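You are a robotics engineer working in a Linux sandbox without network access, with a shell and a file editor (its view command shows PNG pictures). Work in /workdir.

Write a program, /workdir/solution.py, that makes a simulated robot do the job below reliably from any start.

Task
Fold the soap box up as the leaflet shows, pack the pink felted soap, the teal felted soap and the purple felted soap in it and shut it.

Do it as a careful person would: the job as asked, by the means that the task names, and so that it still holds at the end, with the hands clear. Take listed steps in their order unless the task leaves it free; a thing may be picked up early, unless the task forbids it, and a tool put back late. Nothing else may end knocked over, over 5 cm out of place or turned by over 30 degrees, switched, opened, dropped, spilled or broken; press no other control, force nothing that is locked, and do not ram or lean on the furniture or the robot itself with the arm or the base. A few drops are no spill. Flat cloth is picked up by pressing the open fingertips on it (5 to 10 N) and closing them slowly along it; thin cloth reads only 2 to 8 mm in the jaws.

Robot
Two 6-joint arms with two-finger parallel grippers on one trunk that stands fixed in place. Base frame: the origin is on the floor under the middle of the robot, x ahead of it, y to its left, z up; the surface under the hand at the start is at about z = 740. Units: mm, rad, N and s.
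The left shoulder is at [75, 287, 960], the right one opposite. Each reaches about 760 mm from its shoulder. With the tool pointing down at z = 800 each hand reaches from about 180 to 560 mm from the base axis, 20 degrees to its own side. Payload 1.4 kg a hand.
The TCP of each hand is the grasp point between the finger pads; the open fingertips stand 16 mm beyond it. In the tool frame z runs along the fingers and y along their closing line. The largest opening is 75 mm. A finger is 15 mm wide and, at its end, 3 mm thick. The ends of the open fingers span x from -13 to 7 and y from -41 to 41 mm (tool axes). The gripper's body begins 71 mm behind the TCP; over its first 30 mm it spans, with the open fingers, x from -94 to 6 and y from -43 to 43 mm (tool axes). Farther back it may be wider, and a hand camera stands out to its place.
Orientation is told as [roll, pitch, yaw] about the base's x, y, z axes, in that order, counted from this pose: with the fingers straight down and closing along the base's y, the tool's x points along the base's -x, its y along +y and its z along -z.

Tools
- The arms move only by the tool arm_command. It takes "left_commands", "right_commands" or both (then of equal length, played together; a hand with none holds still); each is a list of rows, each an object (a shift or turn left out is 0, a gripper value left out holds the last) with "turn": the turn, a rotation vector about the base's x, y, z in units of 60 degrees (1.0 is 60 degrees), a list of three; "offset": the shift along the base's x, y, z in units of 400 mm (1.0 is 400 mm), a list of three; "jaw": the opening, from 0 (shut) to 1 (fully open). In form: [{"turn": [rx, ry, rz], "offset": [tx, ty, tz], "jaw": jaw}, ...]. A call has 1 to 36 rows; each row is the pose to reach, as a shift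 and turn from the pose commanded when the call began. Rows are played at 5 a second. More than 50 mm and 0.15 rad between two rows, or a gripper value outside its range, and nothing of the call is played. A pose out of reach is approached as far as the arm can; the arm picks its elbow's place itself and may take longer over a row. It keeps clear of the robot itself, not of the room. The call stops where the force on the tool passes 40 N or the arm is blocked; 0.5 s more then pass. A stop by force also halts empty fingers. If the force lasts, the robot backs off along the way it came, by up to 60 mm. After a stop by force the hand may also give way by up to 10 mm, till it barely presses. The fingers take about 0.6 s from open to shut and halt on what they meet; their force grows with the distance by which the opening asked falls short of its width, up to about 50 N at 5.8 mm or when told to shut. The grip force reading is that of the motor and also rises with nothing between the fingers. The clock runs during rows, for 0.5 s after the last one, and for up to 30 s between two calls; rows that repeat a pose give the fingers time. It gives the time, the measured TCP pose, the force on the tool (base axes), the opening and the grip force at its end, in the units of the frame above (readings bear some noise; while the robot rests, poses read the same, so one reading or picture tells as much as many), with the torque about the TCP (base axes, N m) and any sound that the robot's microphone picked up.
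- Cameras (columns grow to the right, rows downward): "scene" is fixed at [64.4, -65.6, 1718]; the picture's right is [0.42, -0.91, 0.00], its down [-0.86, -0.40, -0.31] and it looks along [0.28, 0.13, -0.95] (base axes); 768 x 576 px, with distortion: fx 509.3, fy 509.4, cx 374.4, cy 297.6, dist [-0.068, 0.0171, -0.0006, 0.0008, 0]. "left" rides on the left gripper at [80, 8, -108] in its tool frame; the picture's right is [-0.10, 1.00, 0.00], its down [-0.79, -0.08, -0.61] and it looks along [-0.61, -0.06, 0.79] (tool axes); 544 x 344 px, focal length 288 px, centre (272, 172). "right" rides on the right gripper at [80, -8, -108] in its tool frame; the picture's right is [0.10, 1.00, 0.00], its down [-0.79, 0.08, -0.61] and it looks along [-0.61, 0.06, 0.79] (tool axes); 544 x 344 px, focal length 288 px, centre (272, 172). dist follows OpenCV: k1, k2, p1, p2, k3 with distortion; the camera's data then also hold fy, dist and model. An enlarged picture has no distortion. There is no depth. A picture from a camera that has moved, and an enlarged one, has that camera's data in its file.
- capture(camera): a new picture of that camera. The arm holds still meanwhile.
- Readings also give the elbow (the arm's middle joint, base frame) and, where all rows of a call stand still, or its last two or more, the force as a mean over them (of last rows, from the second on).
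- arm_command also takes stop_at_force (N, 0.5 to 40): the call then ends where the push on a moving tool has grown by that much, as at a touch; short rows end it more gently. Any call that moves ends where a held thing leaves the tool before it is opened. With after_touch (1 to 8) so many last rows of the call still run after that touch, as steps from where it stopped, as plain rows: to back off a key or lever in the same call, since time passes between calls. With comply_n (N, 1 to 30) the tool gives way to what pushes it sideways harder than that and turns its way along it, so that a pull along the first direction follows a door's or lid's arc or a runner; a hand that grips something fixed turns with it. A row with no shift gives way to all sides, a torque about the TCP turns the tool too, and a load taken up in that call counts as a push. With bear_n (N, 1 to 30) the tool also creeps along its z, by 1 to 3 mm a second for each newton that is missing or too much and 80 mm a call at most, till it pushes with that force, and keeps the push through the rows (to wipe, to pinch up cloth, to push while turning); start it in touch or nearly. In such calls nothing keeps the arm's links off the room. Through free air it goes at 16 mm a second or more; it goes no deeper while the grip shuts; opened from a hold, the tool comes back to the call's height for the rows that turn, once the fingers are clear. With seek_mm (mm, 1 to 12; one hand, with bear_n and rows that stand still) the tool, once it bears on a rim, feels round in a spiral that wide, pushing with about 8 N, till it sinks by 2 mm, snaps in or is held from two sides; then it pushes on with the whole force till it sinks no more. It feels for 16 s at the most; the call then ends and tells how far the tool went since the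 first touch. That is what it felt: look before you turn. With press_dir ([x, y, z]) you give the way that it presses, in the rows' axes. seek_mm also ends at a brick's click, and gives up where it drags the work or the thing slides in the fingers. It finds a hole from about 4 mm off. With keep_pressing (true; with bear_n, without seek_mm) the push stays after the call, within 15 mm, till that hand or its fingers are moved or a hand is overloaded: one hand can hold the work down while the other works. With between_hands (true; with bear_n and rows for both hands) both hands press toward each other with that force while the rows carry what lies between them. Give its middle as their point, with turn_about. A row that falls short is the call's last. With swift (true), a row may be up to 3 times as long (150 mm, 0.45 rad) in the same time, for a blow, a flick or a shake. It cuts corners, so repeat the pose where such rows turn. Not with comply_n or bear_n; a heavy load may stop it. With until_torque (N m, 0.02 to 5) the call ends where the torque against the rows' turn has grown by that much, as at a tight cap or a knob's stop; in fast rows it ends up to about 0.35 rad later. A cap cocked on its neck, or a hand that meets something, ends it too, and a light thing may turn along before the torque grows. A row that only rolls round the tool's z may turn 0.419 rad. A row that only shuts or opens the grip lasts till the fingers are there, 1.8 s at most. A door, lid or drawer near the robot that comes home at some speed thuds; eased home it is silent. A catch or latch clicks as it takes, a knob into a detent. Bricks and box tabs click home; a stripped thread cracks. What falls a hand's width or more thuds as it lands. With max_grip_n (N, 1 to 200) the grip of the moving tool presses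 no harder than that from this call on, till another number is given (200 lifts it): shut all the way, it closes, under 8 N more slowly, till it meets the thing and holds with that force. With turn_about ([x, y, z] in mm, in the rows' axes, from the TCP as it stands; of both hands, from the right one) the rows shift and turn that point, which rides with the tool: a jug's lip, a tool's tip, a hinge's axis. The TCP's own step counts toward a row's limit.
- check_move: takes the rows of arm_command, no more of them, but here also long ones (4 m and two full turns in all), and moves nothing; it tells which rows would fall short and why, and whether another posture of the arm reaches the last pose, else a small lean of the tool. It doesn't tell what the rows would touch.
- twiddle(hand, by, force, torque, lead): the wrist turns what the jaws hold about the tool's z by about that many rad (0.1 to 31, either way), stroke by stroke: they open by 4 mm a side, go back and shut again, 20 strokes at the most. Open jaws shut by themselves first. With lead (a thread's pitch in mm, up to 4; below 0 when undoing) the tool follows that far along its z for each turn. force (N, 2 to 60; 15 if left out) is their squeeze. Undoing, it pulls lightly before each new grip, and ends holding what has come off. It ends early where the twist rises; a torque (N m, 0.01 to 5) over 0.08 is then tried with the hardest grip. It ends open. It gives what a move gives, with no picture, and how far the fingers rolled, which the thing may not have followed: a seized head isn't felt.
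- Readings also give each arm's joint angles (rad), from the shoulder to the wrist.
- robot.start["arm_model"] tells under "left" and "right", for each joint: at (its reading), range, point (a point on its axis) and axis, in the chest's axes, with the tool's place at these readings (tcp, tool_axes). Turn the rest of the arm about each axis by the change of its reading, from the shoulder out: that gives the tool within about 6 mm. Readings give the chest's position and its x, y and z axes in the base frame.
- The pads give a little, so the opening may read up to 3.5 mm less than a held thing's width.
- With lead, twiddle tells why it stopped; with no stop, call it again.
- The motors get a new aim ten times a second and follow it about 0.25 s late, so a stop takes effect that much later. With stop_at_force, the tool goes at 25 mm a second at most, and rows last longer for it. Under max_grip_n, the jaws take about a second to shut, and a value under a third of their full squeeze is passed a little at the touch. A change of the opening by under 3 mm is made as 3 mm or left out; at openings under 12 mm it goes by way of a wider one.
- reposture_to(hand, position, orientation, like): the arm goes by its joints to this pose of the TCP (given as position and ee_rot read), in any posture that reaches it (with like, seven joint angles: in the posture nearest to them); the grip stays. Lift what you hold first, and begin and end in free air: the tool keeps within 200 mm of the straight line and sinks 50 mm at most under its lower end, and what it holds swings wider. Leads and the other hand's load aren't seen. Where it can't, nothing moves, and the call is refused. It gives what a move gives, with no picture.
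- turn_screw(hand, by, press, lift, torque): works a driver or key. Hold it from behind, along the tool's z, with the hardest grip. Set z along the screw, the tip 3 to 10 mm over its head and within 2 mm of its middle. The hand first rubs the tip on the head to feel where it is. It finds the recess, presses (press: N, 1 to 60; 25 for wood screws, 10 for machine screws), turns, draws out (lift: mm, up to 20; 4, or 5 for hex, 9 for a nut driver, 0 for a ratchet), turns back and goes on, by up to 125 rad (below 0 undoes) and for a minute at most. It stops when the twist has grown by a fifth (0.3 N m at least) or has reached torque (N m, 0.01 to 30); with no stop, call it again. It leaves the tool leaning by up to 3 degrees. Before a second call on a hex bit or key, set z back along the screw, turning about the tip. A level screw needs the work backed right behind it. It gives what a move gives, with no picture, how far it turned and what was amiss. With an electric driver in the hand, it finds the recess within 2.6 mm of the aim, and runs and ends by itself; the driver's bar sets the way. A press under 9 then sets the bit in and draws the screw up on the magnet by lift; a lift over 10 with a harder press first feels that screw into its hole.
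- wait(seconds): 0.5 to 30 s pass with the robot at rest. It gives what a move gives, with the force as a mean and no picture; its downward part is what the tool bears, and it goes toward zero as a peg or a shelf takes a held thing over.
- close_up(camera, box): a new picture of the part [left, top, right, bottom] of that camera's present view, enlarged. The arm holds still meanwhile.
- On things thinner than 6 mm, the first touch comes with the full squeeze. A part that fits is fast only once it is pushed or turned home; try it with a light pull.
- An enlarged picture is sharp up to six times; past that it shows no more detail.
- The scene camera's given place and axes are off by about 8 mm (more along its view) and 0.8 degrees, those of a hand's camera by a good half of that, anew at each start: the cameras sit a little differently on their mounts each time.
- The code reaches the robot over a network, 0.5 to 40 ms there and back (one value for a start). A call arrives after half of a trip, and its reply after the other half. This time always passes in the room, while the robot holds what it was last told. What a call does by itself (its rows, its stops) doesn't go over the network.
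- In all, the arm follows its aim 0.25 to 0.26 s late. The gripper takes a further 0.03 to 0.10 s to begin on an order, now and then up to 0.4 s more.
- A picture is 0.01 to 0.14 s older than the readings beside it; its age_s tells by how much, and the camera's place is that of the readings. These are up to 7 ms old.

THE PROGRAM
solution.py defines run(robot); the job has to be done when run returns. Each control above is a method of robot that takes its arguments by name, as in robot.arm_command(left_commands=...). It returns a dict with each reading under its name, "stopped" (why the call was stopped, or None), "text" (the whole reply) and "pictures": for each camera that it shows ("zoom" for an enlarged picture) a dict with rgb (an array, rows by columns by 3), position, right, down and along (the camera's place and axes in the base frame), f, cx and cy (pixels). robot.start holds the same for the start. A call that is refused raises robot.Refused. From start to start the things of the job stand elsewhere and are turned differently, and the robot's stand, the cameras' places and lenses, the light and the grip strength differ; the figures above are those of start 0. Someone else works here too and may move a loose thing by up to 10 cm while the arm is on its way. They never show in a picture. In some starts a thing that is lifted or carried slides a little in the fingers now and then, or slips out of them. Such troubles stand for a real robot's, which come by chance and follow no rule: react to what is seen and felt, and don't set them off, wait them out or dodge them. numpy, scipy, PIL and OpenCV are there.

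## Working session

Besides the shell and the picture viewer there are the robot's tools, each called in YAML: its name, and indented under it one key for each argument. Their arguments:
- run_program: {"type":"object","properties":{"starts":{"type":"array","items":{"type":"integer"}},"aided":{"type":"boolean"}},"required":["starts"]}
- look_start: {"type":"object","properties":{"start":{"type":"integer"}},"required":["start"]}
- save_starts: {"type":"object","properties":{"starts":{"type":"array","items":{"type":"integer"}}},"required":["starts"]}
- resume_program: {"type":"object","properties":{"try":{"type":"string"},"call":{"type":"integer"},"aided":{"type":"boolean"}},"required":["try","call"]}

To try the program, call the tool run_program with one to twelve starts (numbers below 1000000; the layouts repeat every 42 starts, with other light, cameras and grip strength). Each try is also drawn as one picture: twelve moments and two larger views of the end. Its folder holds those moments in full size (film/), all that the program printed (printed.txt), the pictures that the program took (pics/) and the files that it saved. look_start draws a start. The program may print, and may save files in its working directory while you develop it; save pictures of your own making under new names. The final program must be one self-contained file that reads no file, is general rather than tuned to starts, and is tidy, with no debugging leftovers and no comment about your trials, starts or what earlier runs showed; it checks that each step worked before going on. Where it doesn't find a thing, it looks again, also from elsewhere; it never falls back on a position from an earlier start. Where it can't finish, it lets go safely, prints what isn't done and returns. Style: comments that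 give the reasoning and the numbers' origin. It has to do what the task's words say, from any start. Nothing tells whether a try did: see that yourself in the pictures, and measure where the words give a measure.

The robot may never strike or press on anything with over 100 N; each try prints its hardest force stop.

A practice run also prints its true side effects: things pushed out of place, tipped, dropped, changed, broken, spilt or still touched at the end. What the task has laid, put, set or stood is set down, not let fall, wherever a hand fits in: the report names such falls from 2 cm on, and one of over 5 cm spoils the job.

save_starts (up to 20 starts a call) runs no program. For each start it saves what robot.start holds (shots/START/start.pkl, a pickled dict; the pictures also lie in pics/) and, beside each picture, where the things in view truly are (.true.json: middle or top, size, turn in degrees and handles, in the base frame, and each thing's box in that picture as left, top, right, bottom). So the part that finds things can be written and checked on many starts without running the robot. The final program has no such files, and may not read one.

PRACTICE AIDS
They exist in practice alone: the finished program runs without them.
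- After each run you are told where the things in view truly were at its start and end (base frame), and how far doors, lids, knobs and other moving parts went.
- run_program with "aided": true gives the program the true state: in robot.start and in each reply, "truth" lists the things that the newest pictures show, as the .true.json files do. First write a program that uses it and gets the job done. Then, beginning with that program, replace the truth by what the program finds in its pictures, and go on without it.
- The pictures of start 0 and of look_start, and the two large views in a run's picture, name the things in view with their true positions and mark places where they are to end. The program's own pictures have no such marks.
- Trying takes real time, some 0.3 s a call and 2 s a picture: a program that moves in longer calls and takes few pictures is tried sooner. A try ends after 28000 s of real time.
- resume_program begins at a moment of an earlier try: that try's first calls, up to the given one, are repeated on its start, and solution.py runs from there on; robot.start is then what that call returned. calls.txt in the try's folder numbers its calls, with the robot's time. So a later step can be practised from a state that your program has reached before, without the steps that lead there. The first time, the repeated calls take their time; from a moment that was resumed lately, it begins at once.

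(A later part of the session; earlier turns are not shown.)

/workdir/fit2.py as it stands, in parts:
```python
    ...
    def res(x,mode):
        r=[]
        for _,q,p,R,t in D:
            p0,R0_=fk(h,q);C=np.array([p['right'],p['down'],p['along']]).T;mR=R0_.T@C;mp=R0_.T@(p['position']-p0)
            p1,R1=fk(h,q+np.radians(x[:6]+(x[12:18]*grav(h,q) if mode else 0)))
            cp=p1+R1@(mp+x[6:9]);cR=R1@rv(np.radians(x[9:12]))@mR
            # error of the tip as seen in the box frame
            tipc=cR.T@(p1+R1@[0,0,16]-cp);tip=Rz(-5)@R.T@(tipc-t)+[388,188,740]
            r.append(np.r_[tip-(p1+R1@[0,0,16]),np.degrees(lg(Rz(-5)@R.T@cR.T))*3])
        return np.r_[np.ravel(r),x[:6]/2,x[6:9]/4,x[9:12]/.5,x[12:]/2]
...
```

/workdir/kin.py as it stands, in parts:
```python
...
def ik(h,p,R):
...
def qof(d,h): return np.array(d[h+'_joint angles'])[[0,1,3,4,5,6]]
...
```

```bash
mkdir -p /workdir/src; cd /workdir
cat > src/a_geom.py <<'E'
import itertools

import cv2
import numpy as np
from scipy.ndimage import gaussian_filter, map_coordinates
from scipy.optimize import least_squares
from scipy.spatial.transform import Rotation

HANDS = ("left", "right")
TABLE = 740.0
EX, EY, EZ = np.eye(3)


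class GiveUp(Exception):
    """A step has failed and cannot be repaired."""


def vec(*x):
    return np.array(x, float)


def unit(x):
    return np.asarray(x, float) / np.linalg.norm(x)


def sin(deg):
    return np.sin(np.radians(deg))


def cos(deg):
    return np.cos(np.radians(deg))


def rot(rotvec):
    return cv2.Rodrigues(np.asarray(rotvec, float))[0]


def turn(axis, deg):
    return rot(np.asarray(axis, float) * np.radians(deg))


def rotvec(R):
    return Rotation.from_matrix(R).as_rotvec()


def aim(along, closing):
    """Tool axes for fingers that point `along` and close as near to `closing` as that allows."""
    z = unit(along)
    y = unit(closing - z * (z @ closing))
    return np.c_[np.cross(y, z), y, z]


# ---------------------------------------------------------------- the arms
# Link lengths and ranges are those of robot.start["arm_model"], without its locked third joint.

SIDE = {"left": -1, "right": 1}
DOWN = np.diag([-1.0, 1, -1])
Q_MIN = vec(-2.583, -1.536, 0.035, -1.536, 0.035, -2.059)
Q_MAX = vec(3.019, 2.059, 3.054, 1.536, 3.107, 2.059)
Q_SQUARE = vec(0, 0, np.pi / 2, np.pi / 2, np.pi / 2, 0)
WRIST_TO_TCP = vec(44, 0, 166.3)


def shoulder(hand):
    return vec(60, -300 * SIDE[hand], 960)


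def links(hand, q):
    """Place and axes of the six links; the last is the tool."""
    s, d = SIDE[hand], q - Q_SQUARE
    R1 = rot(EZ * s * d[0])
    R2 = R1 @ rot(EY * d[1])
    R3 = R2 @ rot(EY * d[2])
    R4 = R3 @ rot(EY * d[3])
    R5 = R4 @ rot(-EX * s * d[4])
    R6 = R5 @ rot(-EZ * s * d[5]) @ DOWN
    p1 = shoulder(hand)
    p2 = p1 + R1 @ [20, 0, 0]
    p3 = p2 + R2 @ [0, 0, 264]
    p4 = p3 + R3 @ [245, 0, 60]
    p5 = p4 + R4 @ [0, 0, -74]
    return [(p1, R1), (p2, R2), (p3, R3), (p4, R4), (p5, R5), (p5 + R6 @ WRIST_TO_TCP, R6)]


def forward(hand, q):
    return links(hand, q)[5]


def inverse(hand, p, R):
    """Joint angles (elbow up) for a tool pose, or None beyond the arm's length."""
    s = SIDE[hand]
    w = p - R @ WRIST_TO_TCP - shoulder(hand)
    swing = np.arctan2(w[1], w[0])
    Q = rot(-EZ * swing) @ R @ DOWN
    pitch = np.arctan2(Q[0, 2], Q[2, 2])
    x = np.hypot(w[0], w[1]) - 20 + 74 * np.sin(pitch)
    z = w[2] + 74 * np.cos(pitch)
    k = (264 ** 2 + x * x + z * z - 245 ** 2 - 60 ** 2) / (2 * 264 * np.hypot(x, z))
    if abs(k) > 1:
        return None
    upper = np.arctan2(x, z) - np.arccos(k)
    fore = np.arctan2(x - 264 * np.sin(upper), z - 264 * np.cos(upper)) - np.arctan2(245, 60)
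    lean, roll = np.arcsin(np.clip(-Q[1, 2], -1, 1)), np.arctan2(Q[1, 0], Q[1, 1])
    return Q_SQUARE + [s * swing, upper, fore - upper, pitch - fore, -s * lean, -s * roll]


def joint_room(q):
    """Radians to the nearest end of a joint's range."""
    return -1.0 if q is None else min((q - Q_MIN).min(), (Q_MAX - q).min())


def jacobian(hand, q, point):
    """Motion (mm, rad) of a point that rides with the tool, for each radian of each joint."""
    L, s = links(hand, q), SIDE[hand]
    axes = np.array([s * L[0][1][:, 2], L[1][1][:, 1], L[2][1][:, 1], L[3][1][:, 1],
                     -s * L[4][1][:, 0], -s * L[4][1][:, 2]])
    pivots = np.array([L[i][0] for i in (0, 1, 2, 3, 4, 4)])
    return np.c_[np.cross(axes, point - pivots), axes].T


# ---------------------------------------------------------------- the blank
# Box frame: origin under the middle of the base, u (x) to the far side wall, v (y) to the lid.
# The outline was measured in enlarged pictures of the flat blank.

CARD = 2.7
HALF = 86.5
WALL = 47.0


def mirrored(outline):
    return [(-u, v) for u, v in outline[::-1]]


def symmetric(half):
    return half + mirrored(half)


# name: parent, a point on the crease, the crease's axis (folding up is positive), outline
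PANELS = {
    "base": (None, None, None, symmetric([(HALF, -HALF), (HALF, HALF)])),
    "front": ("base", (0, -HALF), (-1, 0), symmetric([(88, -133.5), (88, -HALF)])),
    "top": ("front", (0, -133.5), (-1, 0), symmetric([(84, -140.5), (84, -133.5)])),
    "inner": ("top", (0, -140.5), (-1, 0),
              symmetric([(31, -185), (32, -188), (63, -188), (64, -185), (80.6, -185), (83.8, -140.5)])),
    "back": ("base", (0, HALF), (1, 0), symmetric([(86, HALF), (86, 133.5)])),
    "lid": ("back", (0, 133.5), (1, 0), symmetric([(82, 133.5), (82, 295.5), (76.5, 297)])),
    "flap": ("lid", (0, 297), (1, 0), symmetric([(76.5, 297), (65.5, 334)])),
}
for _name, _s in (("far", 1), ("near", -1)):
    _own = (lambda outline: outline) if _s > 0 else mirrored
    PANELS[_name] = ("base", (HALF * _s, 0), (0, -_s),
                     _own([(HALF, -83.2), (133.4, -83.2), (133.4, 83.2), (HALF, 83.2)]))
    PANELS[_name + " front ear"] = (_name, (0, -83.2), (-1, 0), _own(
        [(89.3, -83.2), (89.3, -142.9), (121.4, -142.9), (131.4, -122.5), (131.4, -83.2)]))
    PANELS[_name + " back ear"] = (_name, (0, 83.2), (1, 0), _own(
        [(89.3, 83.2), (131.4, 83.2), (131.4, 117.5), (121, 137.1), (89.3, 137.1)]))
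    PANELS[_name + " wing"] = ("lid", (82 * _s, 0), (0, -_s), _own(
        [(82, 138.4), (90.5, 140.4), (99, 146.3), (106.2, 154.6), (112.9, 166), (120.7, 182),
         (120.7, 273.3), (82, 288.5)]))
SLOTS = [[(29, -81.7), (29, -77.7), (66, -77.7), (66, -81.7)]]
SLOTS.append(mirrored(SLOTS[0]))
NAMES = list(PANELS)


def lineage(name):
    """The creases between the base and a panel."""
    return [] if name == "base" else lineage(PANELS[name][0]) + [name]


def inside(outline, x):
    """Which of the points x lie in the polygon."""
    a = np.asarray(outline, float)
    b = np.roll(a, -1, 0)
    u, v = x[:, :1], x[:, 1:2]
    rise = np.where(b[:, 1] == a[:, 1], 1e-9, b[:, 1] - a[:, 1])
    crossed = ((a[:, 1] > v) != (b[:, 1] > v)) & (u < a[:, 0] + (v - a[:, 1]) * (b[:, 0] - a[:, 0]) / rise)
    return crossed.sum(1) % 2 == 1


class Box:
    """Where the blank lies and how far each crease is folded (degrees)."""

    def __init__(self, xy, yaw, angles=None):
        self.xy, self.yaw = vec(*xy), float(yaw)
        self.angles = dict.fromkeys(NAMES[1:], 0.0) | (angles or {})

    def changed(self, angles=None):
        return Box(self.xy, self.yaw, self.angles | (angles or {}))

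    @property
    def R(self):
        return turn(EZ, self.yaw)

    def world(self, x):
        return np.asarray(x, float) @ self.R.T + [*self.xy, TABLE]

    def local(self, x):
        return (np.asarray(x, float) - [*self.xy, TABLE]) @ self.R

    def placed(self):
        """For each panel, the turn and shift that take its flat coordinates into the base frame."""
        out = {"base": (self.R, vec(*self.xy, TABLE))}
        for name in NAMES[1:]:
            parent, point, axis, _ = PANELS[name]
            R, pivot = turn([*axis, 0], self.angles[name]), vec(*point, CARD / 2)
            Rp, tp = out[parent]
            out[name] = Rp @ R, Rp @ (pivot - R @ pivot) + tp
        return out

    def point(self, name, u, v):
        """Box coordinates of the point of a panel that lay at u, v in the flat blank."""
        R, t = self.placed()[name]
        return self.local(R @ [u, v, CARD / 2] + t)
E
cat > src/b_see.py <<'E'


# ---------------------------------------------------------------- seeing the card

def edge_samples(step=3.0):
    """Points along the panels' borders: panel, place, outward normal and, on a crease, its name."""
    rows = []
    for name, outline in [(n, PANELS[n][3]) for n in NAMES] + [("base", s) for s in SLOTS]:
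        corners = np.array(outline, float)
        for a, b in zip(corners, np.roll(corners, -1, 0)):
            length = np.linalg.norm(b - a)
            along = (b - a) / length
            normal = vec(along[1], -along[0])
            for s in np.arange(2, length - 1.9, step):
                x = a + along * s
                met = [n for n in NAMES if outline not in SLOTS and inside(PANELS[n][3], (x + normal * 0.4)[None])[0]]
                crease = 0 if not met else NAMES.index(name if PANELS[name][0] == met[0] else met[0])
                rows.append([NAMES.index(name), *x, *normal, crease])
    rows = np.array(rows)
    return rows[:, 0].astype(int), rows[:, 1:3], rows[:, 3:5], rows[:, 5].astype(int)


EDGE_PANEL, EDGE_AT, EDGE_OUT, EDGE_CREASE = edge_samples()
MOVES_WITH = {n: np.array([n in lineage(m) for m in NAMES]) for n in NAMES[1:]}


class View:
    """A picture, and the best knowledge of where its camera was."""

    def __init__(self, picture, pose=None, slack=(1.0, 0.2), pivot=None):
        self.rgb = np.asarray(picture["rgb"], np.float32)
        self.focal = vec(picture["f"], picture.get("fy", picture["f"]))
        self.centre = vec(picture["cx"], picture["cy"])
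        self.dist = picture.get("dist")
        self.p, self.R = pose or camera_pose(picture)
        # The pose may be off by `slack` (mm, degrees), turning about `pivot`.
        self.slack, self.pivot = slack, self.p if pivot is None else pivot
        self.error = np.zeros(6)
        smooth = gaussian_filter(self.rgb, (0.7, 0.7, 0))
        # Red less green is above zero on card and below on the table, in light and in shade.
        self.tan = smooth[..., 0] - smooth[..., 1]
        self.light = smooth[..., 0] + smooth[..., 1] + 8

    def pose(self):
        R = rot(self.error[3:])
        return self.pivot + R @ (self.p - self.pivot) + self.error[:3], R @ self.R

    def project(self, x):
        p, R = self.pose()
        c = (x - p) @ R
        n = c[..., :2] / np.maximum(c[..., 2:], 10)
        if self.dist is not None:
            k1, k2, p1, p2, k3 = self.dist
            a, b = n[..., 0], n[..., 1]
            r = np.minimum(a * a + b * b, 1.5)
            gain = 1 + k1 * r + k2 * r * r + k3 * r ** 3
            n = np.stack([a * gain + 2 * p1 * a * b + p2 * (r + 2 * a * a),
                          b * gain + p1 * (r + 2 * b * b) + 2 * p2 * a * b], -1)
        return self.centre + self.focal * n

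    def sample(self, image, px):
        return map_coordinates(image, [px[..., 1], px[..., 0]], order=1, cval=np.nan)


def camera_pose(picture):
    u, _, vt = np.linalg.svd(np.array([picture["right"], picture["down"], picture["along"]], float).T)
    return vec(*picture["position"]), u @ vt


def visible_edges(box, view, only=None):
    """The card's contour in a view: panel, place, pixel, outward normal and whether card lies behind."""
    placed = box.placed()
    eye = view.pose()[0]
    R = np.array([placed[n][0] for n in NAMES])[EDGE_PANEL]
    t = np.array([placed[n][1] for n in NAMES])[EDGE_PANEL]
    face = R[:, :, 2]
    x = np.einsum("nij,nj->ni", R[:, :, :2], EDGE_AT) + face * CARD / 2 + t
    out = np.einsum("nij,nj->ni", R[:, :, :2], EDGE_OUT)
    # A crease only makes a contour once it is well folded.
    fold = vec(90, *(box.angles[n] for n in NAMES[1:]))[EDGE_CREASE]
    keep = (fold > 40) & (True if only is None else only[EDGE_PANEL])
    panel, x, out, face, cut = EDGE_PANEL[keep], x[keep], out[keep], face[keep], EDGE_CREASE[keep] == 0
    # Of the two corners of a cut, the contour is the one that stands out as seen from the camera.
    facing = np.sign(((eye - x) * face).sum(1))
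    open_cut = ((eye - x) * out).sum(1) > 0
    x = x + face * (facing * np.where(open_cut, -0.6, 1) * CARD / 2)[:, None]
    px = view.project(x)
    along = np.cross(face, out)
    tangent = view.project(x + along) - px
    normal = tangent[:, ::-1] * [1, -1] / (np.linalg.norm(tangent, axis=1)[:, None] + 1e-9)
    outward = ((view.project(x + out) - px) * normal).sum(1)
    normal *= np.sign(outward)[:, None]
    # Follow the ray just outside the contour: card before it hides it, card behind it backs it.
    aside = np.cross(along, x - eye)
    aside *= (np.sign((aside * out).sum(1)) / np.linalg.norm(aside, axis=1))[:, None]
    ray = x + aside * np.where(cut, 1.2, 2.5)[:, None] - eye
    reach = np.linalg.norm(ray, axis=1)
    hidden, backed = np.zeros((2, len(x)), bool)
    for i, name in enumerate(NAMES):
        Rn, tn = placed[name]
        e, d = (eye - tn) @ Rn, ray @ Rn
        s = (CARD / 2 - e[2]) / (d[:, 2] + 1e-9)
        hit = e[:2] + d[:, :2] * s[:, None]
        met = inside(PANELS[name][3], hit) & (s > 0) & (panel != i)
        if name == "base":
            met &= ~inside(SLOTS[0], hit) & ~inside(SLOTS[1], hit)
        hidden |= met & ((s - 1) * reach < 4)
        backed |= met
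    h, w = view.tan.shape
    ok = ~hidden & (px > 3).all(1) & (px < [w - 4, h - 4]).all(1) & ((x - eye) @ view.pose()[1][:, 2] > 40)
    return panel[ok], x[ok], px[ok], normal[ok], backed[ok]


def edge_strength(view, px, normal, backed, reach):
    """How much like the card's contour the picture is, in half pixels along each normal (0 to 1)."""
    offsets = np.arange(-reach - 2, reach + 2.01, 0.5)
    line = px[:, None] + normal[:, None] * offsets[:, None]
    tan, light = view.sample(view.tan, line), view.sample(view.light, line)
    hue = tan / light
    own, other = hue[:, :-8], hue[:, 8:]
    on_table = (tan[:, 2:-6] - tan[:, 6:-2]) / light[:, :-8] / 0.10 * (own > 0.03) * (other < -0.025)
    on_card = abs(np.log(light[:, 2:-6] / light[:, 6:-2])) / 0.25 * (own > 0.04) * (other > 0.04)
    return offsets[4:-4], np.nan_to_num(np.where(backed[:, None], on_card, on_table))


def match_edges(box, view, reach):
    """Contour points and how far outward (px) the picture has them."""
    panel, x, px, normal, backed = visible_edges(box, view)
    offsets, strength = edge_strength(view, px, normal, backed, reach)
    rows = np.arange(len(px))
    k = (strength * (1 - 0.4 * abs(offsets) / reach))[:, 1:-1].argmax(1) + 1
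    a, b, c = strength[rows, k - 1], strength[rows, k], strength[rows, k + 1]
    shift = offsets[k] + 0.5 * np.clip((a - c) / (2 * np.minimum(a - 2 * b + c, -1e-6)), -1, 1)
    ok = b > 0.3
    return panel[ok], x[ok], px[ok], normal[ok], shift[ok], backed[ok]


def fit_box(box, views, place=(10, 4), folds=None, reaches=(12, 8, 5, 3, 3)):
    """Fits the box's place, the given creases and the cameras' small errors to the contours.

    `place` (mm, degrees) and `folds` (crease: degrees) tell how far `box` may be off. Returns the
    fitted box and the information matrix of all unknowns, the cameras' last.
    """
    folds = folds or {}
    spread = np.r_[place[0], place[0], np.radians([place[1], *folds.values()]),
                   np.ravel([np.repeat([v.slack[0], np.radians(v.slack[1])], 3) for v in views])]
    first = 3 + len(folds)
    state, start = np.zeros(len(spread)), box
    for view in views:
        view.error = np.zeros(6)
    for reach in reaches:
        placed = box.placed()
        J, shifts, trust = [], [], []
        for i, view in enumerate(views):
            panel, x, px, normal, shift, backed = match_edges(box, view, reach)
            g = np.stack([((view.project(x + e) - px) * normal).sum(1) for e in (EX, EY, EZ)], 1)
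            rows = np.zeros((len(x), len(spread)))
            rows[:, :2], rows[:, 2] = g[:, :2], np.cross(x - placed["base"][1], g)[:, 2]
            for j, name in enumerate(folds):
                R, t = placed[name]
                pivot, axis = R @ [*PANELS[name][1], CARD / 2] + t, R @ [*PANELS[name][2], 0]
                rows[:, 3 + j] = np.cross(x - pivot, g) @ axis * MOVES_WITH[name][panel]
            rows[:, first + 6 * i:first + 6 * i + 6] = -np.c_[g, np.cross(x - view.pivot, g)]
            J.append(rows)
            shifts.append(shift)
            # Neighbouring points err together: each counts as good to 1.5 px, card on card to 3 px.
            trust.append(np.where(backed, 3.0, 1.5) ** -2)
        J, shifts, trust = np.vstack(J), np.concatenate(shifts), np.concatenate(trust)
        step = np.zeros(len(spread))
        for scale in np.geomspace(reach, max(reach / 8, 0.6), 8):
            weight = trust / (1 + ((shifts - J @ step) / scale) ** 2) ** 2
            information = J.T @ (J * weight[:, None]) + np.diag(spread ** -2)
            step = np.linalg.solve(information, J.T @ (weight * shifts) - state / spread ** 2)
        state += step
        bent = {n: start.angles[n] + np.degrees(a) for n, a in zip(folds, state[3:first])}
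        box = Box(start.xy + state[:2], start.yaw + np.degrees(state[2]), start.angles | bent)
        for i, view in enumerate(views):
            view.error = state[first + 6 * i:first + 6 * i + 6].copy()
    return box, information


def agreement(box, views, only=None, reach=1.5):
    """Number of contour points that the pictures bear out, and of those that should show."""
    found = total = 0
    for view in views:
        _, _, px, normal, backed = visible_edges(box, view, only)
        if len(px):
            strength = edge_strength(view, px, normal, backed, reach)[1].max(1)
            found += (np.minimum(strength / 0.6, 1) * np.where(backed, 0.6, 1)).sum()
            total += np.where(backed, 0.6, 1).sum()
    return found, total


def finger_tips(view):
    """Pixels of the two open fingertips: the tops of the dark shapes that rise into the picture."""
    tips = []
    for left, right in ((150, 255), (290, 395)):
        light = view.light[95:215, left:right]
        dark = (light < 0.55 * np.percentile(light, 85)) & (abs(view.tan[95:215, left:right]) < 0.07 * light + 3)
        count, labels = cv2.connectedComponents(cv2.morphologyEx(dark.astype(np.uint8), cv2.MORPH_OPEN, np.ones((3, 3))))
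        finger = labels == np.bincount(labels[-1], dark[-1], count)[1:].argmax() + 1 if count > 1 else dark
        rows, columns = np.nonzero(finger)
        if not len(rows):
            return None
        top = rows <= rows.min() + 2
        column = columns[top].mean()
        # The end is where the brightness is half way from the finger's to the background's.
        down = np.arange(rows.min() - 4, rows.min() + 4.01, 0.1) + 95
        profile = view.sample(view.light, np.c_[down * 0 + column + left, down])
        tips.append([column + left, down[np.argmax(profile < (profile[0] + profile[-1]) / 2)]])
    return np.array(tips)
E
cat > build.py <<'E'
import glob
src=''.join(open(f).read() for f in sorted(glob.glob('/workdir/src/[a-z]_*.py')))
open('/workdir/core.py','w').write(src)
E
python3 build.py; cat > t1.py <<'E'
from core import *;import pickle,time
np.set_printoptions(precision=2,suppress=True,linewidth=200)
T,D=pickle.load(open('runs/018_start25/cal.pkl','rb'))
for h,q,p in D:
    if h[0] in 'fz':continue
    t=time.time();v=View(p,slack=(15,3),pivot=forward(h,q)[0]);b,I=fit_box(Box([388,188],-5),[v],(.01,.01),reaches=(20,12,8,5,3,3))
    print(h,v.error[:3],np.degrees(v.error[3:]),np.sqrt(np.diag(np.linalg.inv(I)))[3:6],np.round(agreement(b,[v])),finger_tips(v).ravel(),round(time.time()-t,2))
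E
python3 t1.py
```

```text
left [-1.24 -0.38 -1.15] [ 0.29 -0.97  1.82] [0.32 1.03 0.86] [246. 414.] [193.32 150.8  348.71 137.9 ] 0.04
left [-0.93  1.71 -0.8 ] [-0.7  -1.46  2.09] [0.98 0.72 0.28] [215. 358.] [193.71 150.7  349.   138.  ] 0.04
left [-3.05 -0.88 -0.65] [-0.57 -1.38  1.74] [0.23 0.38 0.67] [275. 495.] [194.18 150.7  349.21 138.  ] 0.03
left [ 0.23 -1.59  3.58] [-0.39  0.19  1.68] [2.58 0.68 2.44] [151. 404.] [193.67 150.6  348.71 137.9 ] 0.03
left [-1.68  1.33 -0.18] [-0.83 -1.24  2.03] [1.06 0.68 0.66] [215. 429.] [194.  150.6 348.8 137.9] 0.03
left [-0.92 -0.76  2.68] [-0.14 -0.18  1.16] [1.75 1.72 0.77] [181. 443.] [194.17 150.6  348.5  137.9 ] 0.03
left [-0.21  2.83 -0.99] [-0.83 -1.38  2.08] [0.95 0.42 0.83] [249. 494.] [193.71 150.6  348.67 137.9 ] 0.03
left [-1.61 -1.74 -1.47] [ 0.26 -1.2   1.63] [0.36 1.   0.97] [261. 484.] [193.71 150.7  348.62 137.8 ] 0.03
left [-1.38 -1.36 -2.46] [-0.48 -1.63  1.87] [0.33 0.51 0.43] [274. 532.] [193.4  150.7  348.88 137.9 ] 0.03
left [-3.04 -2.5   0.45] [-0.16 -0.7   1.53] [0.46 0.48 0.43] [248. 449.] [193.17 150.9  348.71 137.9 ] 0.03
left [-2.91 -1.1  -0.52] [-0.4  -1.04  1.93] [0.28 0.35 0.26] [287. 460.] [192.5  151.5  349.22 138.1 ] 0.03
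left [ 0.5  -2.92 -0.85] [-0.22 -0.53  1.96] [0.96 0.51 0.73] [271. 665.] [193.5  150.7  348.71 137.9 ] 0.04
left [-0.06  0.9  -0.06] [-0.97 -0.88  1.64] [1.08 0.4  0.63] [247. 493.] [193.71 150.7  349.   138.  ] 0.04
left [-2.02  2.28 -0.26] [-0.62 -1.42  2.02] [0.63 0.42 0.25] [229. 376.] [193.6  150.7  349.07 138.  ] 0.03
left [1.52 1.22 2.28] [-1.56 -0.23  1.35] [2.77 0.79 1.42] [196. 449.] [194.   150.5  348.71 138.  ] 0.03
left [-2.41 -2.6  -0.54] [-0.2  -1.09  1.64] [0.27 0.31 0.31] [282. 490.] [193.17 150.9  349.29 138.1 ] 0.04
right [-1.56 -3.99  2.95] [ 0.11 -0.49  2.39] [0.8  0.26 0.33] [253. 426.] [194.   140.8  343.71 153.7 ] 0.03
right [-9.36  0.77  1.04] [ 1.62 -1.78  2.3 ] [0.35 0.33 0.74] [394. 631.] [193.93 141.   343.07 153.8 ] 0.04
right [-7.89 -0.12  1.08] [ 1.61 -1.77  2.  ] [0.33 0.37 0.59] [433. 632.] [194.29 141.   343.77 153.7 ] 0.04
right [-9.99 -1.87  2.97] [ 1.57 -2.58  2.01] [0.24 0.27 0.55] [370. 622.] [195.68 141.5  344.21 153.6 ] 0.04
right [-7.54  6.9   3.01] [ 1.39 -1.85  2.06] [0.45 0.75 0.69] [285. 444.] [194.79 141.   344.   153.6 ] 0.03
right [-1.11 -2.14  2.14] [ 1.45 -1.24  2.46] [0.84 0.25 0.48] [288. 633.] [193.63 141.1  333.48 148.7 ] 0.04
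right [ 4.29 -0.27  5.09] [ 0.42 -0.66  2.22] [0.27 0.27 0.31] [297. 524.] [194.29 140.9  344.17 153.7 ] 0.04
right [3.89 2.66 3.74] [ 0.89 -0.43  2.41] [0.38 0.29 0.46] [317. 545.] [194.29 140.9  344.2  153.7 ] 0.04
right [-0.44 -2.26  4.55] [-0.24 -0.25  1.99] [1.05 0.43 0.3 ] [321. 623.] [194.  140.8 344.  153.6] 0.03
right [-9.45  0.89  0.63] [ 1.46 -1.4   2.36] [0.22 0.24 0.37] [406. 597.] [193.69 141.   344.05 153.7 ] 0.04
right [ 2.25 -1.98  6.95] [ 0.22 -0.58  2.16] [0.42 0.19 0.34] [390. 631.] [194.29 140.9  344.12 153.6 ] 0.04
right [-8.8   1.43  1.02] [ 1.71 -1.55  2.34] [0.35 0.28 0.63] [400. 632.] [194.23 140.9  343.71 153.6 ] 0.04
right [ 4.66 -2.35  2.27] [ 0.86 -0.68  2.33] [0.49 0.25 0.41] [325. 475.] [194.12 140.9  343.89 153.6 ] 0.03
right [ 2.37 -0.67  4.53] [ 0.46 -1.25  2.48] [0.33 0.24 0.35] [327. 505.] [193.8  141.   343.81 153.6 ] 0.03
right [-10.18   5.15   2.47] [ 0.55 -1.94  1.97] [0.27 0.54 0.47] [245. 441.] [195.   141.   343.41 153.9 ] 0.03
right [-9.48  5.09  6.94] [ 0.8  -2.25  2.03] [0.39 0.42 0.74] [233. 366.] [194.28 140.9  344.19 153.6 ] 0.03
```

```bash
cd /workdir; cat > t2.py <<'E'
from core import *;import pickle,time
np.set_printoptions(precision=2,suppress=True,linewidth=200)
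out={'left':[],'right':[]}
for s in range(42):
    d=pickle.load(open(f'shots/{s}/start.pkl','rb'))
    for h in HANDS:
        v=View(d['pictures'][h]);t=finger_tips(v)
        if t is None: continue
        p,R=forward(h,np.array(d[h+'_joint angles'])[[0,1,3,4,5,6]])
        e=R.T@(v.p-p);C=R.T@v.R
        r=np.c_[(t-v.centre)/v.focal,[1,1]]@C.T
        # both tips at the same x,z-distance; 78 apart in y
        r=r/np.linalg.norm(r[:,[0,2]],axis=1)[:,None];k=78/(r[1,1]-r[0,1]);X=e+r*k
        out[h].append(np.r_[X.mean(0),X[1,0]-X[0,0],e,v.focal[0],t.ravel(),v.tan.shape])
for h in HANDS:
    a=np.array(out[h]);m=np.median(a,0);print(h,len(a),m,'\n',1.48*np.median(abs(a-m),0));ok=(abs(a-m)[:,:4]<[12,10,12,3]).all(1);print(ok.sum(),a[ok].mean(0)[:4],a[ok].std(0)[:12],a[:,7].min(),a[:,7].max())
E
python3 t2.py
```

```text
left 42 [   6.6     0.23   14.3    -0.07   79.86    7.74 -108.03  288.5   194.24  146.    352.71  133.8   344.    544.  ] 
 [4.32 3.66 4.84 0.36 0.18 0.23 0.26 0.   6.8  5.77 6.64 6.73 0.   0.  ]
40 [ 5.58  0.47 14.52 -0.14] [4.1  2.81 3.94 0.48 0.25 0.21 0.23 0.   5.99 5.77 6.57 6.24] 288.5 288.5
right 41 [   6.31   -0.61   14.83    0.1    79.75   -8.07 -107.41  288.5   193.36  130.7   348.81  145.4   344.    544.  ] 
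 [4.   3.71 5.37 0.47 0.79 0.8  0.27 0.   5.63 4.88 7.56 3.7  0.   0.  ]
36 [ 6.35 -0.34 15.14 -0.05] [3.86 2.63 4.07 0.74 0.61 0.56 0.19 0.   5.43 5.06 6.61 5.13] 288.5 288.5
```

```bash
cd /workdir; python3 - <<'E'
s=open('src/b_see.py').read()
a=s.index('class View:');b=s.index('    def project(self, x):')
s=s[:a]+'''class View:
    """A picture and its camera: "scene", or a hand's with the joint readings q."""

    def __init__(self, picture, camera, q=None):
        self.camera, self.q = camera, q
        self.rgb = np.asarray(picture["rgb"], np.float32)
        self.focal = vec(picture["f"], picture.get("fy", picture["f"]))
        self.centre = vec(picture["cx"], picture["cy"])
        self.dist = picture.get("dist")
        u, _, vt = np.linalg.svd(np.array([picture["right"], picture["down"], picture["along"]], float).T)
        self.p, self.R = vec(*picture["position"]), u @ vt
        p, R = (np.zeros(3), np.eye(3)) if q is None else forward(camera, q)
        self.mount = R.T @ (self.p - p), R.T @ self.R
        smooth = gaussian_filter(self.rgb, (0.7, 0.7, 0))
        # Red less green is above zero on card and below on the table, in light and in shade.
        self.tan = smooth[..., 0] - smooth[..., 1]
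        self.light = smooth[..., 0] + smooth[..., 1] + 8

    def correct(self, state, jitter=np.zeros(6)):
        """Puts the camera where the known errors have it; returns how it moves with each of them."""
        errors = state[ERRORS[self.camera]]
        p, R = (np.zeros(3), np.eye(3)) if self.q is None else forward(self.camera, self.q + errors[:6])
        self.p = p + R @ (self.mount[0] + errors[-6:-3]) + jitter[:3]
        self.R = rot(jitter[3:]) @ R @ rot(errors[-3:]) @ self.mount[1]
        on_mount = np.kron(np.eye(2), R)
        return on_mount if self.q is None else np.c_[jacobian(self.camera, self.q, self.p), on_mount]

'''+s[b:]
s=s.replace('''        p, R = self.pose()
        c = (x - p) @ R
''','''        c = (x - self.p) @ self.R
''')
a=s.index('def camera_pose');b=s.index('def visible_edges')
s=s[:a]+s[b:]
s=s.replace('view.pose()[0]','view.p').replace('view.pose()[1]','view.R')
a=s.index('def fit_box');b=s.index('def agreement')
s=s[:a]+s[b:]
s=s.replace('''

class View:''','''

# The unknowns: the box's x, y and yaw; for each arm six joint offsets and its camera's shift and
# turn on the mount; the same shift and turn for the scene camera.
ERRORS = {"left": slice(3, 15), "right": slice(15, 27), "scene": slice(27, 33)}
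UNKNOWNS = 33


class View:''',1)
s+='''

class Belief:
    """A Kalman filter of the unknowns, and the creases' angles."""

    def __init__(self):
        arm = np.r_[np.radians([1, 1.5, 2, 2.5, 2, 2.5]), 4.5, 3.5, 4.5, np.radians([0.5] * 3)]
        self.state = np.zeros(UNKNOWNS)
        self.cov = np.diag(np.r_[10, 10, 0.05, arm, arm, [9] * 3, np.radians([0.9] * 3)] ** 2)
        self.angles = dict.fromkeys(NAMES[1:], 0.0)

    @property
    def box(self):
        return Box(self.state[:2], np.degrees(self.state[2]), self.angles)

    def put(self, box):
        self.state[:3], self.angles = [*box.xy, np.radians(box.yaw)], dict(box.angles)

    def copy(self):
        other = Belief()
        other.state, other.cov, other.angles = self.state.copy(), self.cov.copy(), dict(self.angles)
        return other

    def loosen(self, mm, deg):
        """The box may have moved by about this much."""
        self.cov[:3, :3] += np.diag(vec(mm, mm, np.radians(deg)) ** 2)

    def offsets(self, hand):
        return self.state[ERRORS[hand]][:6]

    def learn_mount(self, view, tips):
        """The fingertips' pixels tell how the camera really sits on the hand."""
        part = np.arange(UNKNOWNS)[ERRORS[view.camera]][6:]

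        def pixels(state):
            view.correct(state)
            p, R = forward(view.camera, view.q + state[ERRORS[view.camera]][:6])
            return view.project(vec([6, -39, 15.3], [6, 39, 15.3]) @ R.T + p).ravel()

        J = np.zeros((4, UNKNOWNS))
        start = self.state.copy()
        for _ in range(3):
            now = pixels(self.state)
            for i in part:
                J[:, i] = (pixels(self.state + np.eye(UNKNOWNS)[i] * 1e-3) - now) / 1e-3
            gain = self.cov @ J.T @ np.linalg.inv(J @ self.cov @ J.T + np.eye(4) * 0.5 ** 2)
            self.state = start + gain @ (tips.ravel() - now + J @ (self.state - start))
        self.cov -= gain @ J @ self.cov

    def fitted(self, views, folds=None, reaches=(10, 6, 4, 3, 3), jitter=1.0):
        """The belief after fitting the card's contour in the views.

        `folds` tells for some creases by how many degrees they may be off. Each view may be off by
        a further `jitter` mm and 0.15 degrees as many times: the play that joint offsets leave.
        """
        folds = folds or {}
        first = UNKNOWNS + len(folds)
        size = first + 6 * len(views)
        prior = np.zeros((size, size))
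        prior[:UNKNOWNS, :UNKNOWNS] = np.linalg.inv(self.cov)
        play = np.tile(np.repeat([jitter, np.radians(0.15) * jitter], 3), len(views))
        prior[UNKNOWNS:, UNKNOWNS:] = np.diag(np.r_[np.radians(list(folds.values())), play] ** -2)
        change, new = np.zeros(size), self.copy()
        for reach in reaches:
            box = new.box
            placed = box.placed()
            J, shifts, trust = [], [], []
            for i, view in enumerate(views):
                own = slice(first + 6 * i, first + 6 * i + 6)
                moves = view.correct(new.state, change[own])
                panel, x, px, normal, shift, backed = match_edges(box, view, reach)
                g = np.stack([((view.project(x + e) - px) * normal).sum(1) for e in (EX, EY, EZ)], 1)
                rows = np.zeros((len(x), size))
                rows[:, :2], rows[:, 2] = g[:, :2], np.cross(x - placed["base"][1], g)[:, 2]
                for j, name in enumerate(folds):
                    R, t = placed[name]
                    pivot, axis = R @ [*PANELS[name][1], CARD / 2] + t, R @ [*PANELS[name][2], 0]
                    rows[:, UNKNOWNS + j] = np.cross(x - pivot, g) @ axis * MOVES_WITH[name][panel]
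                rows[:, own] = -np.c_[g, np.cross(x - view.p, g)]
                rows[:, ERRORS[view.camera]] = rows[:, own] @ moves
                J.append(rows)
                shifts.append(shift)
                # Neighbouring points err together: each counts as good to 1.5 px, card on card to 3 px.
                trust.append(np.where(backed, 3.0, 1.5) ** -2)
            J, shifts, trust = np.vstack(J), np.concatenate(shifts), np.concatenate(trust)
            step = np.zeros(size)
            for scale in np.geomspace(reach, max(reach / 6, 1), 8):
                weight = trust / (1 + ((shifts - J @ step) / scale) ** 2) ** 2
                information = J.T @ (J * weight[:, None]) + prior
                step = np.linalg.solve(information, J.T @ (weight * shifts) - prior @ change)
            change += step
            new.state = self.state + change[:UNKNOWNS]
            for name, angle in zip(folds, change[UNKNOWNS:first]):
                new.angles[name] = self.angles[name] + np.degrees(angle)
        for i, view in enumerate(views):
            view.correct(new.state, change[first + 6 * i:first + 6 * i + 6])
        new.cov = np.linalg.inv(information)[:UNKNOWNS, :UNKNOWNS]
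        return new
'''
open('src/b_see.py','w').write(s)
E
python3 build.py; cat > t1.py <<'E'
from core import *;import pickle,time
np.set_printoptions(precision=2,suppress=True,linewidth=200)
T,D=pickle.load(open('runs/018_start25/cal.pkl','rb'))
B=Belief();B.put(Box([392,184],-4));seen=set()
for h,q,p in D:
    if h[0] in 'fz':continue
    v=View(p,h,q)
    if h not in seen: B.learn_mount(v,finger_tips(v))
    tip=lambda B,j:B.box.local(forward(h,q+B.offsets(h))[0])
    N=B.fitted([v],reaches=(24,16,10,6,4,3,3) if h not in seen else (10,6,4,3,3));seen.add(h)
    p0=v.p.copy();ag=np.round(agreement(N.box,[v]));v.correct(N.state)
    print(h,tip(N,0)-tip(B,0),p0-v.p,ag,N.box.xy,round(N.box.yaw,2),np.degrees(N.offsets(h)),N.state[ERRORS[h]][6:9]);B=N
E
python3 t1.py
```

```text
left [ 5.39 -5.26 -0.98] [ 0.01 -0.02 -0.03] [246. 414.] [391.18 186.23] -6.16 [-0.15 -0.03 -0.29 -1.15 -0.03  0.62] [2.79 0.62 0.82]
left [-1.38 -1.25 -0.19] [-0.58  0.08  0.14] [215. 358.] [393.29 186.12] -5.94 [-0.09  0.14 -0.55 -1.13 -0.17  0.96] [2.93 0.64 1.04]
left [-0.55 -0.37 -0.1 ] [-0.77 -0.48  0.17] [275. 495.] [392.88 186.29] -6.07 [-0.1   0.2  -0.55 -0.95 -0.26  0.65] [3.18 0.44 1.03]
left [-1.11  0.35 -0.68] [-1.28  0.93 -0.07] [152. 404.] [391.11 185.81] -6.08 [-0.12 -0.02 -0.15 -0.84 -0.47  0.38] [ 3.44 -0.55  1.27]
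left [-0.26 -0.19  0.27] [-0.5  -0.25  0.22] [215. 429.] [391.81 185.84] -6.13 [-0.11  0.05 -0.31 -0.77 -0.43  0.4 ] [ 3.3  -0.49  1.3 ]
left [ 0.04 -0.55  0.17] [-0.48 -0.55 -0.26] [181. 444.] [391.13 186.04] -6.03 [-0.11 -0.12 -0.08 -0.82 -0.48  0.41] [ 3.3  -0.71  1.33]
left [ 0.23 -0.66  0.03] [ 0.19 -1.08 -0.29] [249. 494.] [391.16 186.4 ] -5.85 [-0.08 -0.18  0.02 -0.93 -0.45  0.65] [ 3.27 -0.54  1.32]
left [ 0.15 -0.04 -0.08] [ 1.14 -0.37 -0.34] [262. 484.] [390.85 186.49] -5.83 [-0.08 -0.24  0.1  -0.98 -0.44  0.67] [ 3.25 -0.49  1.39]
left [ 0.02  0.31 -0.13] [ 0.94  0.28 -0.77] [274. 532.] [390.31 186.5 ] -5.71 [-0.06 -0.39  0.33 -1.13 -0.4   0.87] [ 3.25 -0.28  1.47]
left [-0.18 -0.09 -0.06] [-1.08 -0.33  0.39] [249. 449.] [390.26 186.56] -5.71 [-0.07 -0.41  0.38 -1.15 -0.44  0.79] [ 3.24 -0.39  1.32]
left [-0.11  0.12  0.03] [-0.61  0.69  0.38] [287. 460.] [390.18 186.42] -5.74 [-0.07 -0.44  0.41 -1.14 -0.45  0.74] [ 3.2  -0.47  1.3 ]
left [ 0.11  0.38 -0.09] [-0.03  0.84 -0.74] [271. 665.] [389.58 186.41] -5.74 [-0.06 -0.49  0.49 -1.1  -0.43  0.76] [ 3.32 -0.43  1.47]
left [-0.1  -0.3   0.22] [-0.63 -1.82  0.12] [246. 493.] [389.69 186.89] -5.67 [-0.08 -0.52  0.49 -1.05 -0.4   0.78] [ 3.2  -0.33  1.64]
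left [-0.04  0.03  0.06] [-0.33  0.19  0.36] [229. 376.] [389.67 186.88] -5.68 [-0.08 -0.53  0.5  -1.04 -0.4   0.79] [ 3.19 -0.33  1.63]
left [-0.05 -0.07  0.04] [-0.56  0.02  0.14] [196. 462.] [389.78 186.92] -5.72 [-0.09 -0.51  0.47 -1.03 -0.39  0.74] [ 3.18 -0.31  1.6 ]
left [-0.05 -0.04 -0.06] [-0.81 -0.16  0.06] [282. 490.] [389.86 187.01] -5.7 [-0.09 -0.48  0.44 -1.01 -0.37  0.74] [ 3.29 -0.31  1.59]
right [-1.13  3.03 -0.  ] [-0.05 -0.19 -0.05] [252. 425.] [390.35 188.44] -5.48 [ 0.15 -0.14  0.53 -1.25 -0.54 -1.66] [ 7.95  1.22 -3.41]
right [-0.02  1.33 -1.58] [-0.36  0.34  0.26] [394. 631.] [391.52 191.41] -4.89 [ 0.39  0.6  -0.55 -1.31  0.09 -1.83] [ 9.22 -0.09 -2.47]
right [ 0.65 -0.12  0.14] [ 0.84 -0.29  0.13] [433. 632.] [391.41 191.11] -4.95 [ 0.32  0.58 -0.56 -1.26  0.11 -1.73] [ 9.31 -0.22 -2.31]
right [-0.75 -0.86  0.05] [-0.38 -0.94  0.75] [370. 622.] [391.23 190.58] -5.03 [ 0.32  0.15  0.23 -1.73  0.09 -1.74] [ 9.1  -0.07 -2.6 ]
right [0.27 0.06 0.01] [ 0.51 -0.25 -0.09] [283. 444.] [391.19 190.53] -5.05 [ 0.32  0.02  0.46 -1.93  0.16 -1.6 ] [ 8.86 -0.27 -2.68]
right [-0.07  0.59  0.46] [-0.46  1.32  0.78] [287. 633.] [390.95 189.75] -5.16 [ 0.36 -0.25  0.86 -2.09  0.19 -1.48] [ 8.67 -0.27 -2.53]
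right [ 0.19 -0.59 -0.35] [ 0.57 -0.94 -0.45] [297. 523.] [391.13 190.26] -5.08 [ 0.32 -0.08  0.59 -1.98  0.14 -1.55] [ 8.75 -0.19 -2.57]
right [-0.13  0.35  0.06] [-0.78  1.39 -0.12] [317. 545.] [391.09 190.06] -5.09 [ 0.34 -0.15  0.71 -2.05  0.13 -1.58] [ 8.68 -0.1  -2.52]
right [ 0.14 -0.02 -0.22] [ 0.36  0.16 -1.53] [321. 623.] [391.15 190.09] -5.04 [ 0.31 -0.09  0.63 -2.    0.1  -1.67] [ 8.65 -0.11 -2.46]
right [-0.06  0.07  0.03] [-0.43  0.48  0.37] [406. 597.] [391.15 190.02] -5.04 [ 0.31 -0.09  0.62 -1.98  0.1  -1.65] [ 8.68 -0.09 -2.51]
right [ 0.06 -0.08 -0.01] [ 0.43 -0.45  0.53] [392. 631.] [391.11 189.93] -5.06 [ 0.3  -0.11  0.67 -2.    0.1  -1.62] [ 8.73 -0.11 -2.54]
right [-0.04  0.14  0.  ] [-0.41  0.88  0.53] [400. 632.] [391.12 189.92] -5.05 [ 0.31 -0.1   0.64 -1.99  0.11 -1.59] [ 8.78 -0.16 -2.57]
right [ 0.14 -0.03 -0.18] [ 0.97 -0.66 -0.06] [324. 475.] [391.1  189.86] -5.06 [ 0.3  -0.07  0.62 -1.99  0.11 -1.57] [ 8.89 -0.2  -2.7 ]
right [-0.16 -0.07  0.08] [-1.03  0.41 -0.28] [328. 505.] [391.1  189.85] -5.06 [ 0.31 -0.11  0.68 -2.01  0.12 -1.57] [ 8.79 -0.22 -2.58]
right [ 0.06 -0.23 -0.03] [ 0.44 -1.49 -1.1 ] [244. 441.] [391.16 190.03] -5.03 [ 0.3  -0.09  0.64 -1.98  0.11 -1.67] [ 8.68 -0.13 -2.46]
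right [-0.18 -0.13  0.02] [-0.86 -0.4   1.45] [233. 351.] [391.14 189.9 ] -5.03 [ 0.29 -0.16  0.76 -2.04  0.09 -1.69] [ 8.7  -0.12 -2.56]
```

```bash
cd /workdir; cat > t3.py <<'E'
from kin import *;import pickle
np.set_printoptions(precision=2,suppress=True,linewidth=200)
for run,h,n in (('006_start12','left',99),('006_start12','right',99),('007_start12','left',99),('008_start14','left',13),('008_start14','right',13),('012_start27','left',6)):
    try: rec=pickle.load(open(f'runs/{run}/rec.pkl','rb'))[:n]
    except: continue
    qc=np.degrees([ik(h,*c[h]) for c,r in rec]);q=np.degrees([qof(r,h) for c,r in rec]);d=np.diff(q,axis=0);e=(qc-q)[1:]
    print(run,h,len(rec))
    for j in range(6):
        a,b=e[d[:,j]>1,j],e[d[:,j]<-1,j]
        if len(a) and len(b): print('  ',j,'up %.2f+-%.2f (%d) down %.2f+-%.2f (%d)'%(a.mean(),a.std(),len(a),b.mean(),b.std(),len(b)))
E
python3 t3.py
```

```text
006_start12 left 28
   0 up -0.35+-0.52 (2) down -0.28+-0.00 (1)
   1 up 0.74+-0.18 (4) down -0.13+-0.00 (1)
   2 up -0.65+-0.00 (1) down -0.53+-0.28 (6)
   3 up -1.21+-1.39 (5) down -0.06+-0.17 (4)
   5 up -0.41+-0.54 (2) down -0.34+-0.00 (1)
006_start12 right 28
   2 up -0.12+-0.00 (1) down -1.26+-0.00 (1)
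007_start12 left 21
   0 up 0.44+-0.21 (2) down -0.31+-0.11 (8)
   1 up 0.68+-0.08 (2) down 2.41+-0.18 (4)
   2 up 0.80+-0.00 (1) down -0.15+-0.20 (3)
   3 up -3.25+-0.39 (4) down -2.43+-1.63 (6)
   4 up 0.79+-0.00 (1) down -0.29+-0.00 (1)
   5 up 0.28+-0.04 (2) down -0.25+-0.13 (8)
008_start14 left 13
   2 up 0.07+-0.00 (1) down -1.79+-0.19 (2)
   3 up -4.57+-2.01 (4) down -0.23+-0.21 (3)
008_start14 right 13
   2 up 0.68+-0.28 (2) down -2.06+-0.00 (1)
   3 up -5.36+-0.00 (1) down -1.33+-2.22 (3)
012_start27 left 6
```

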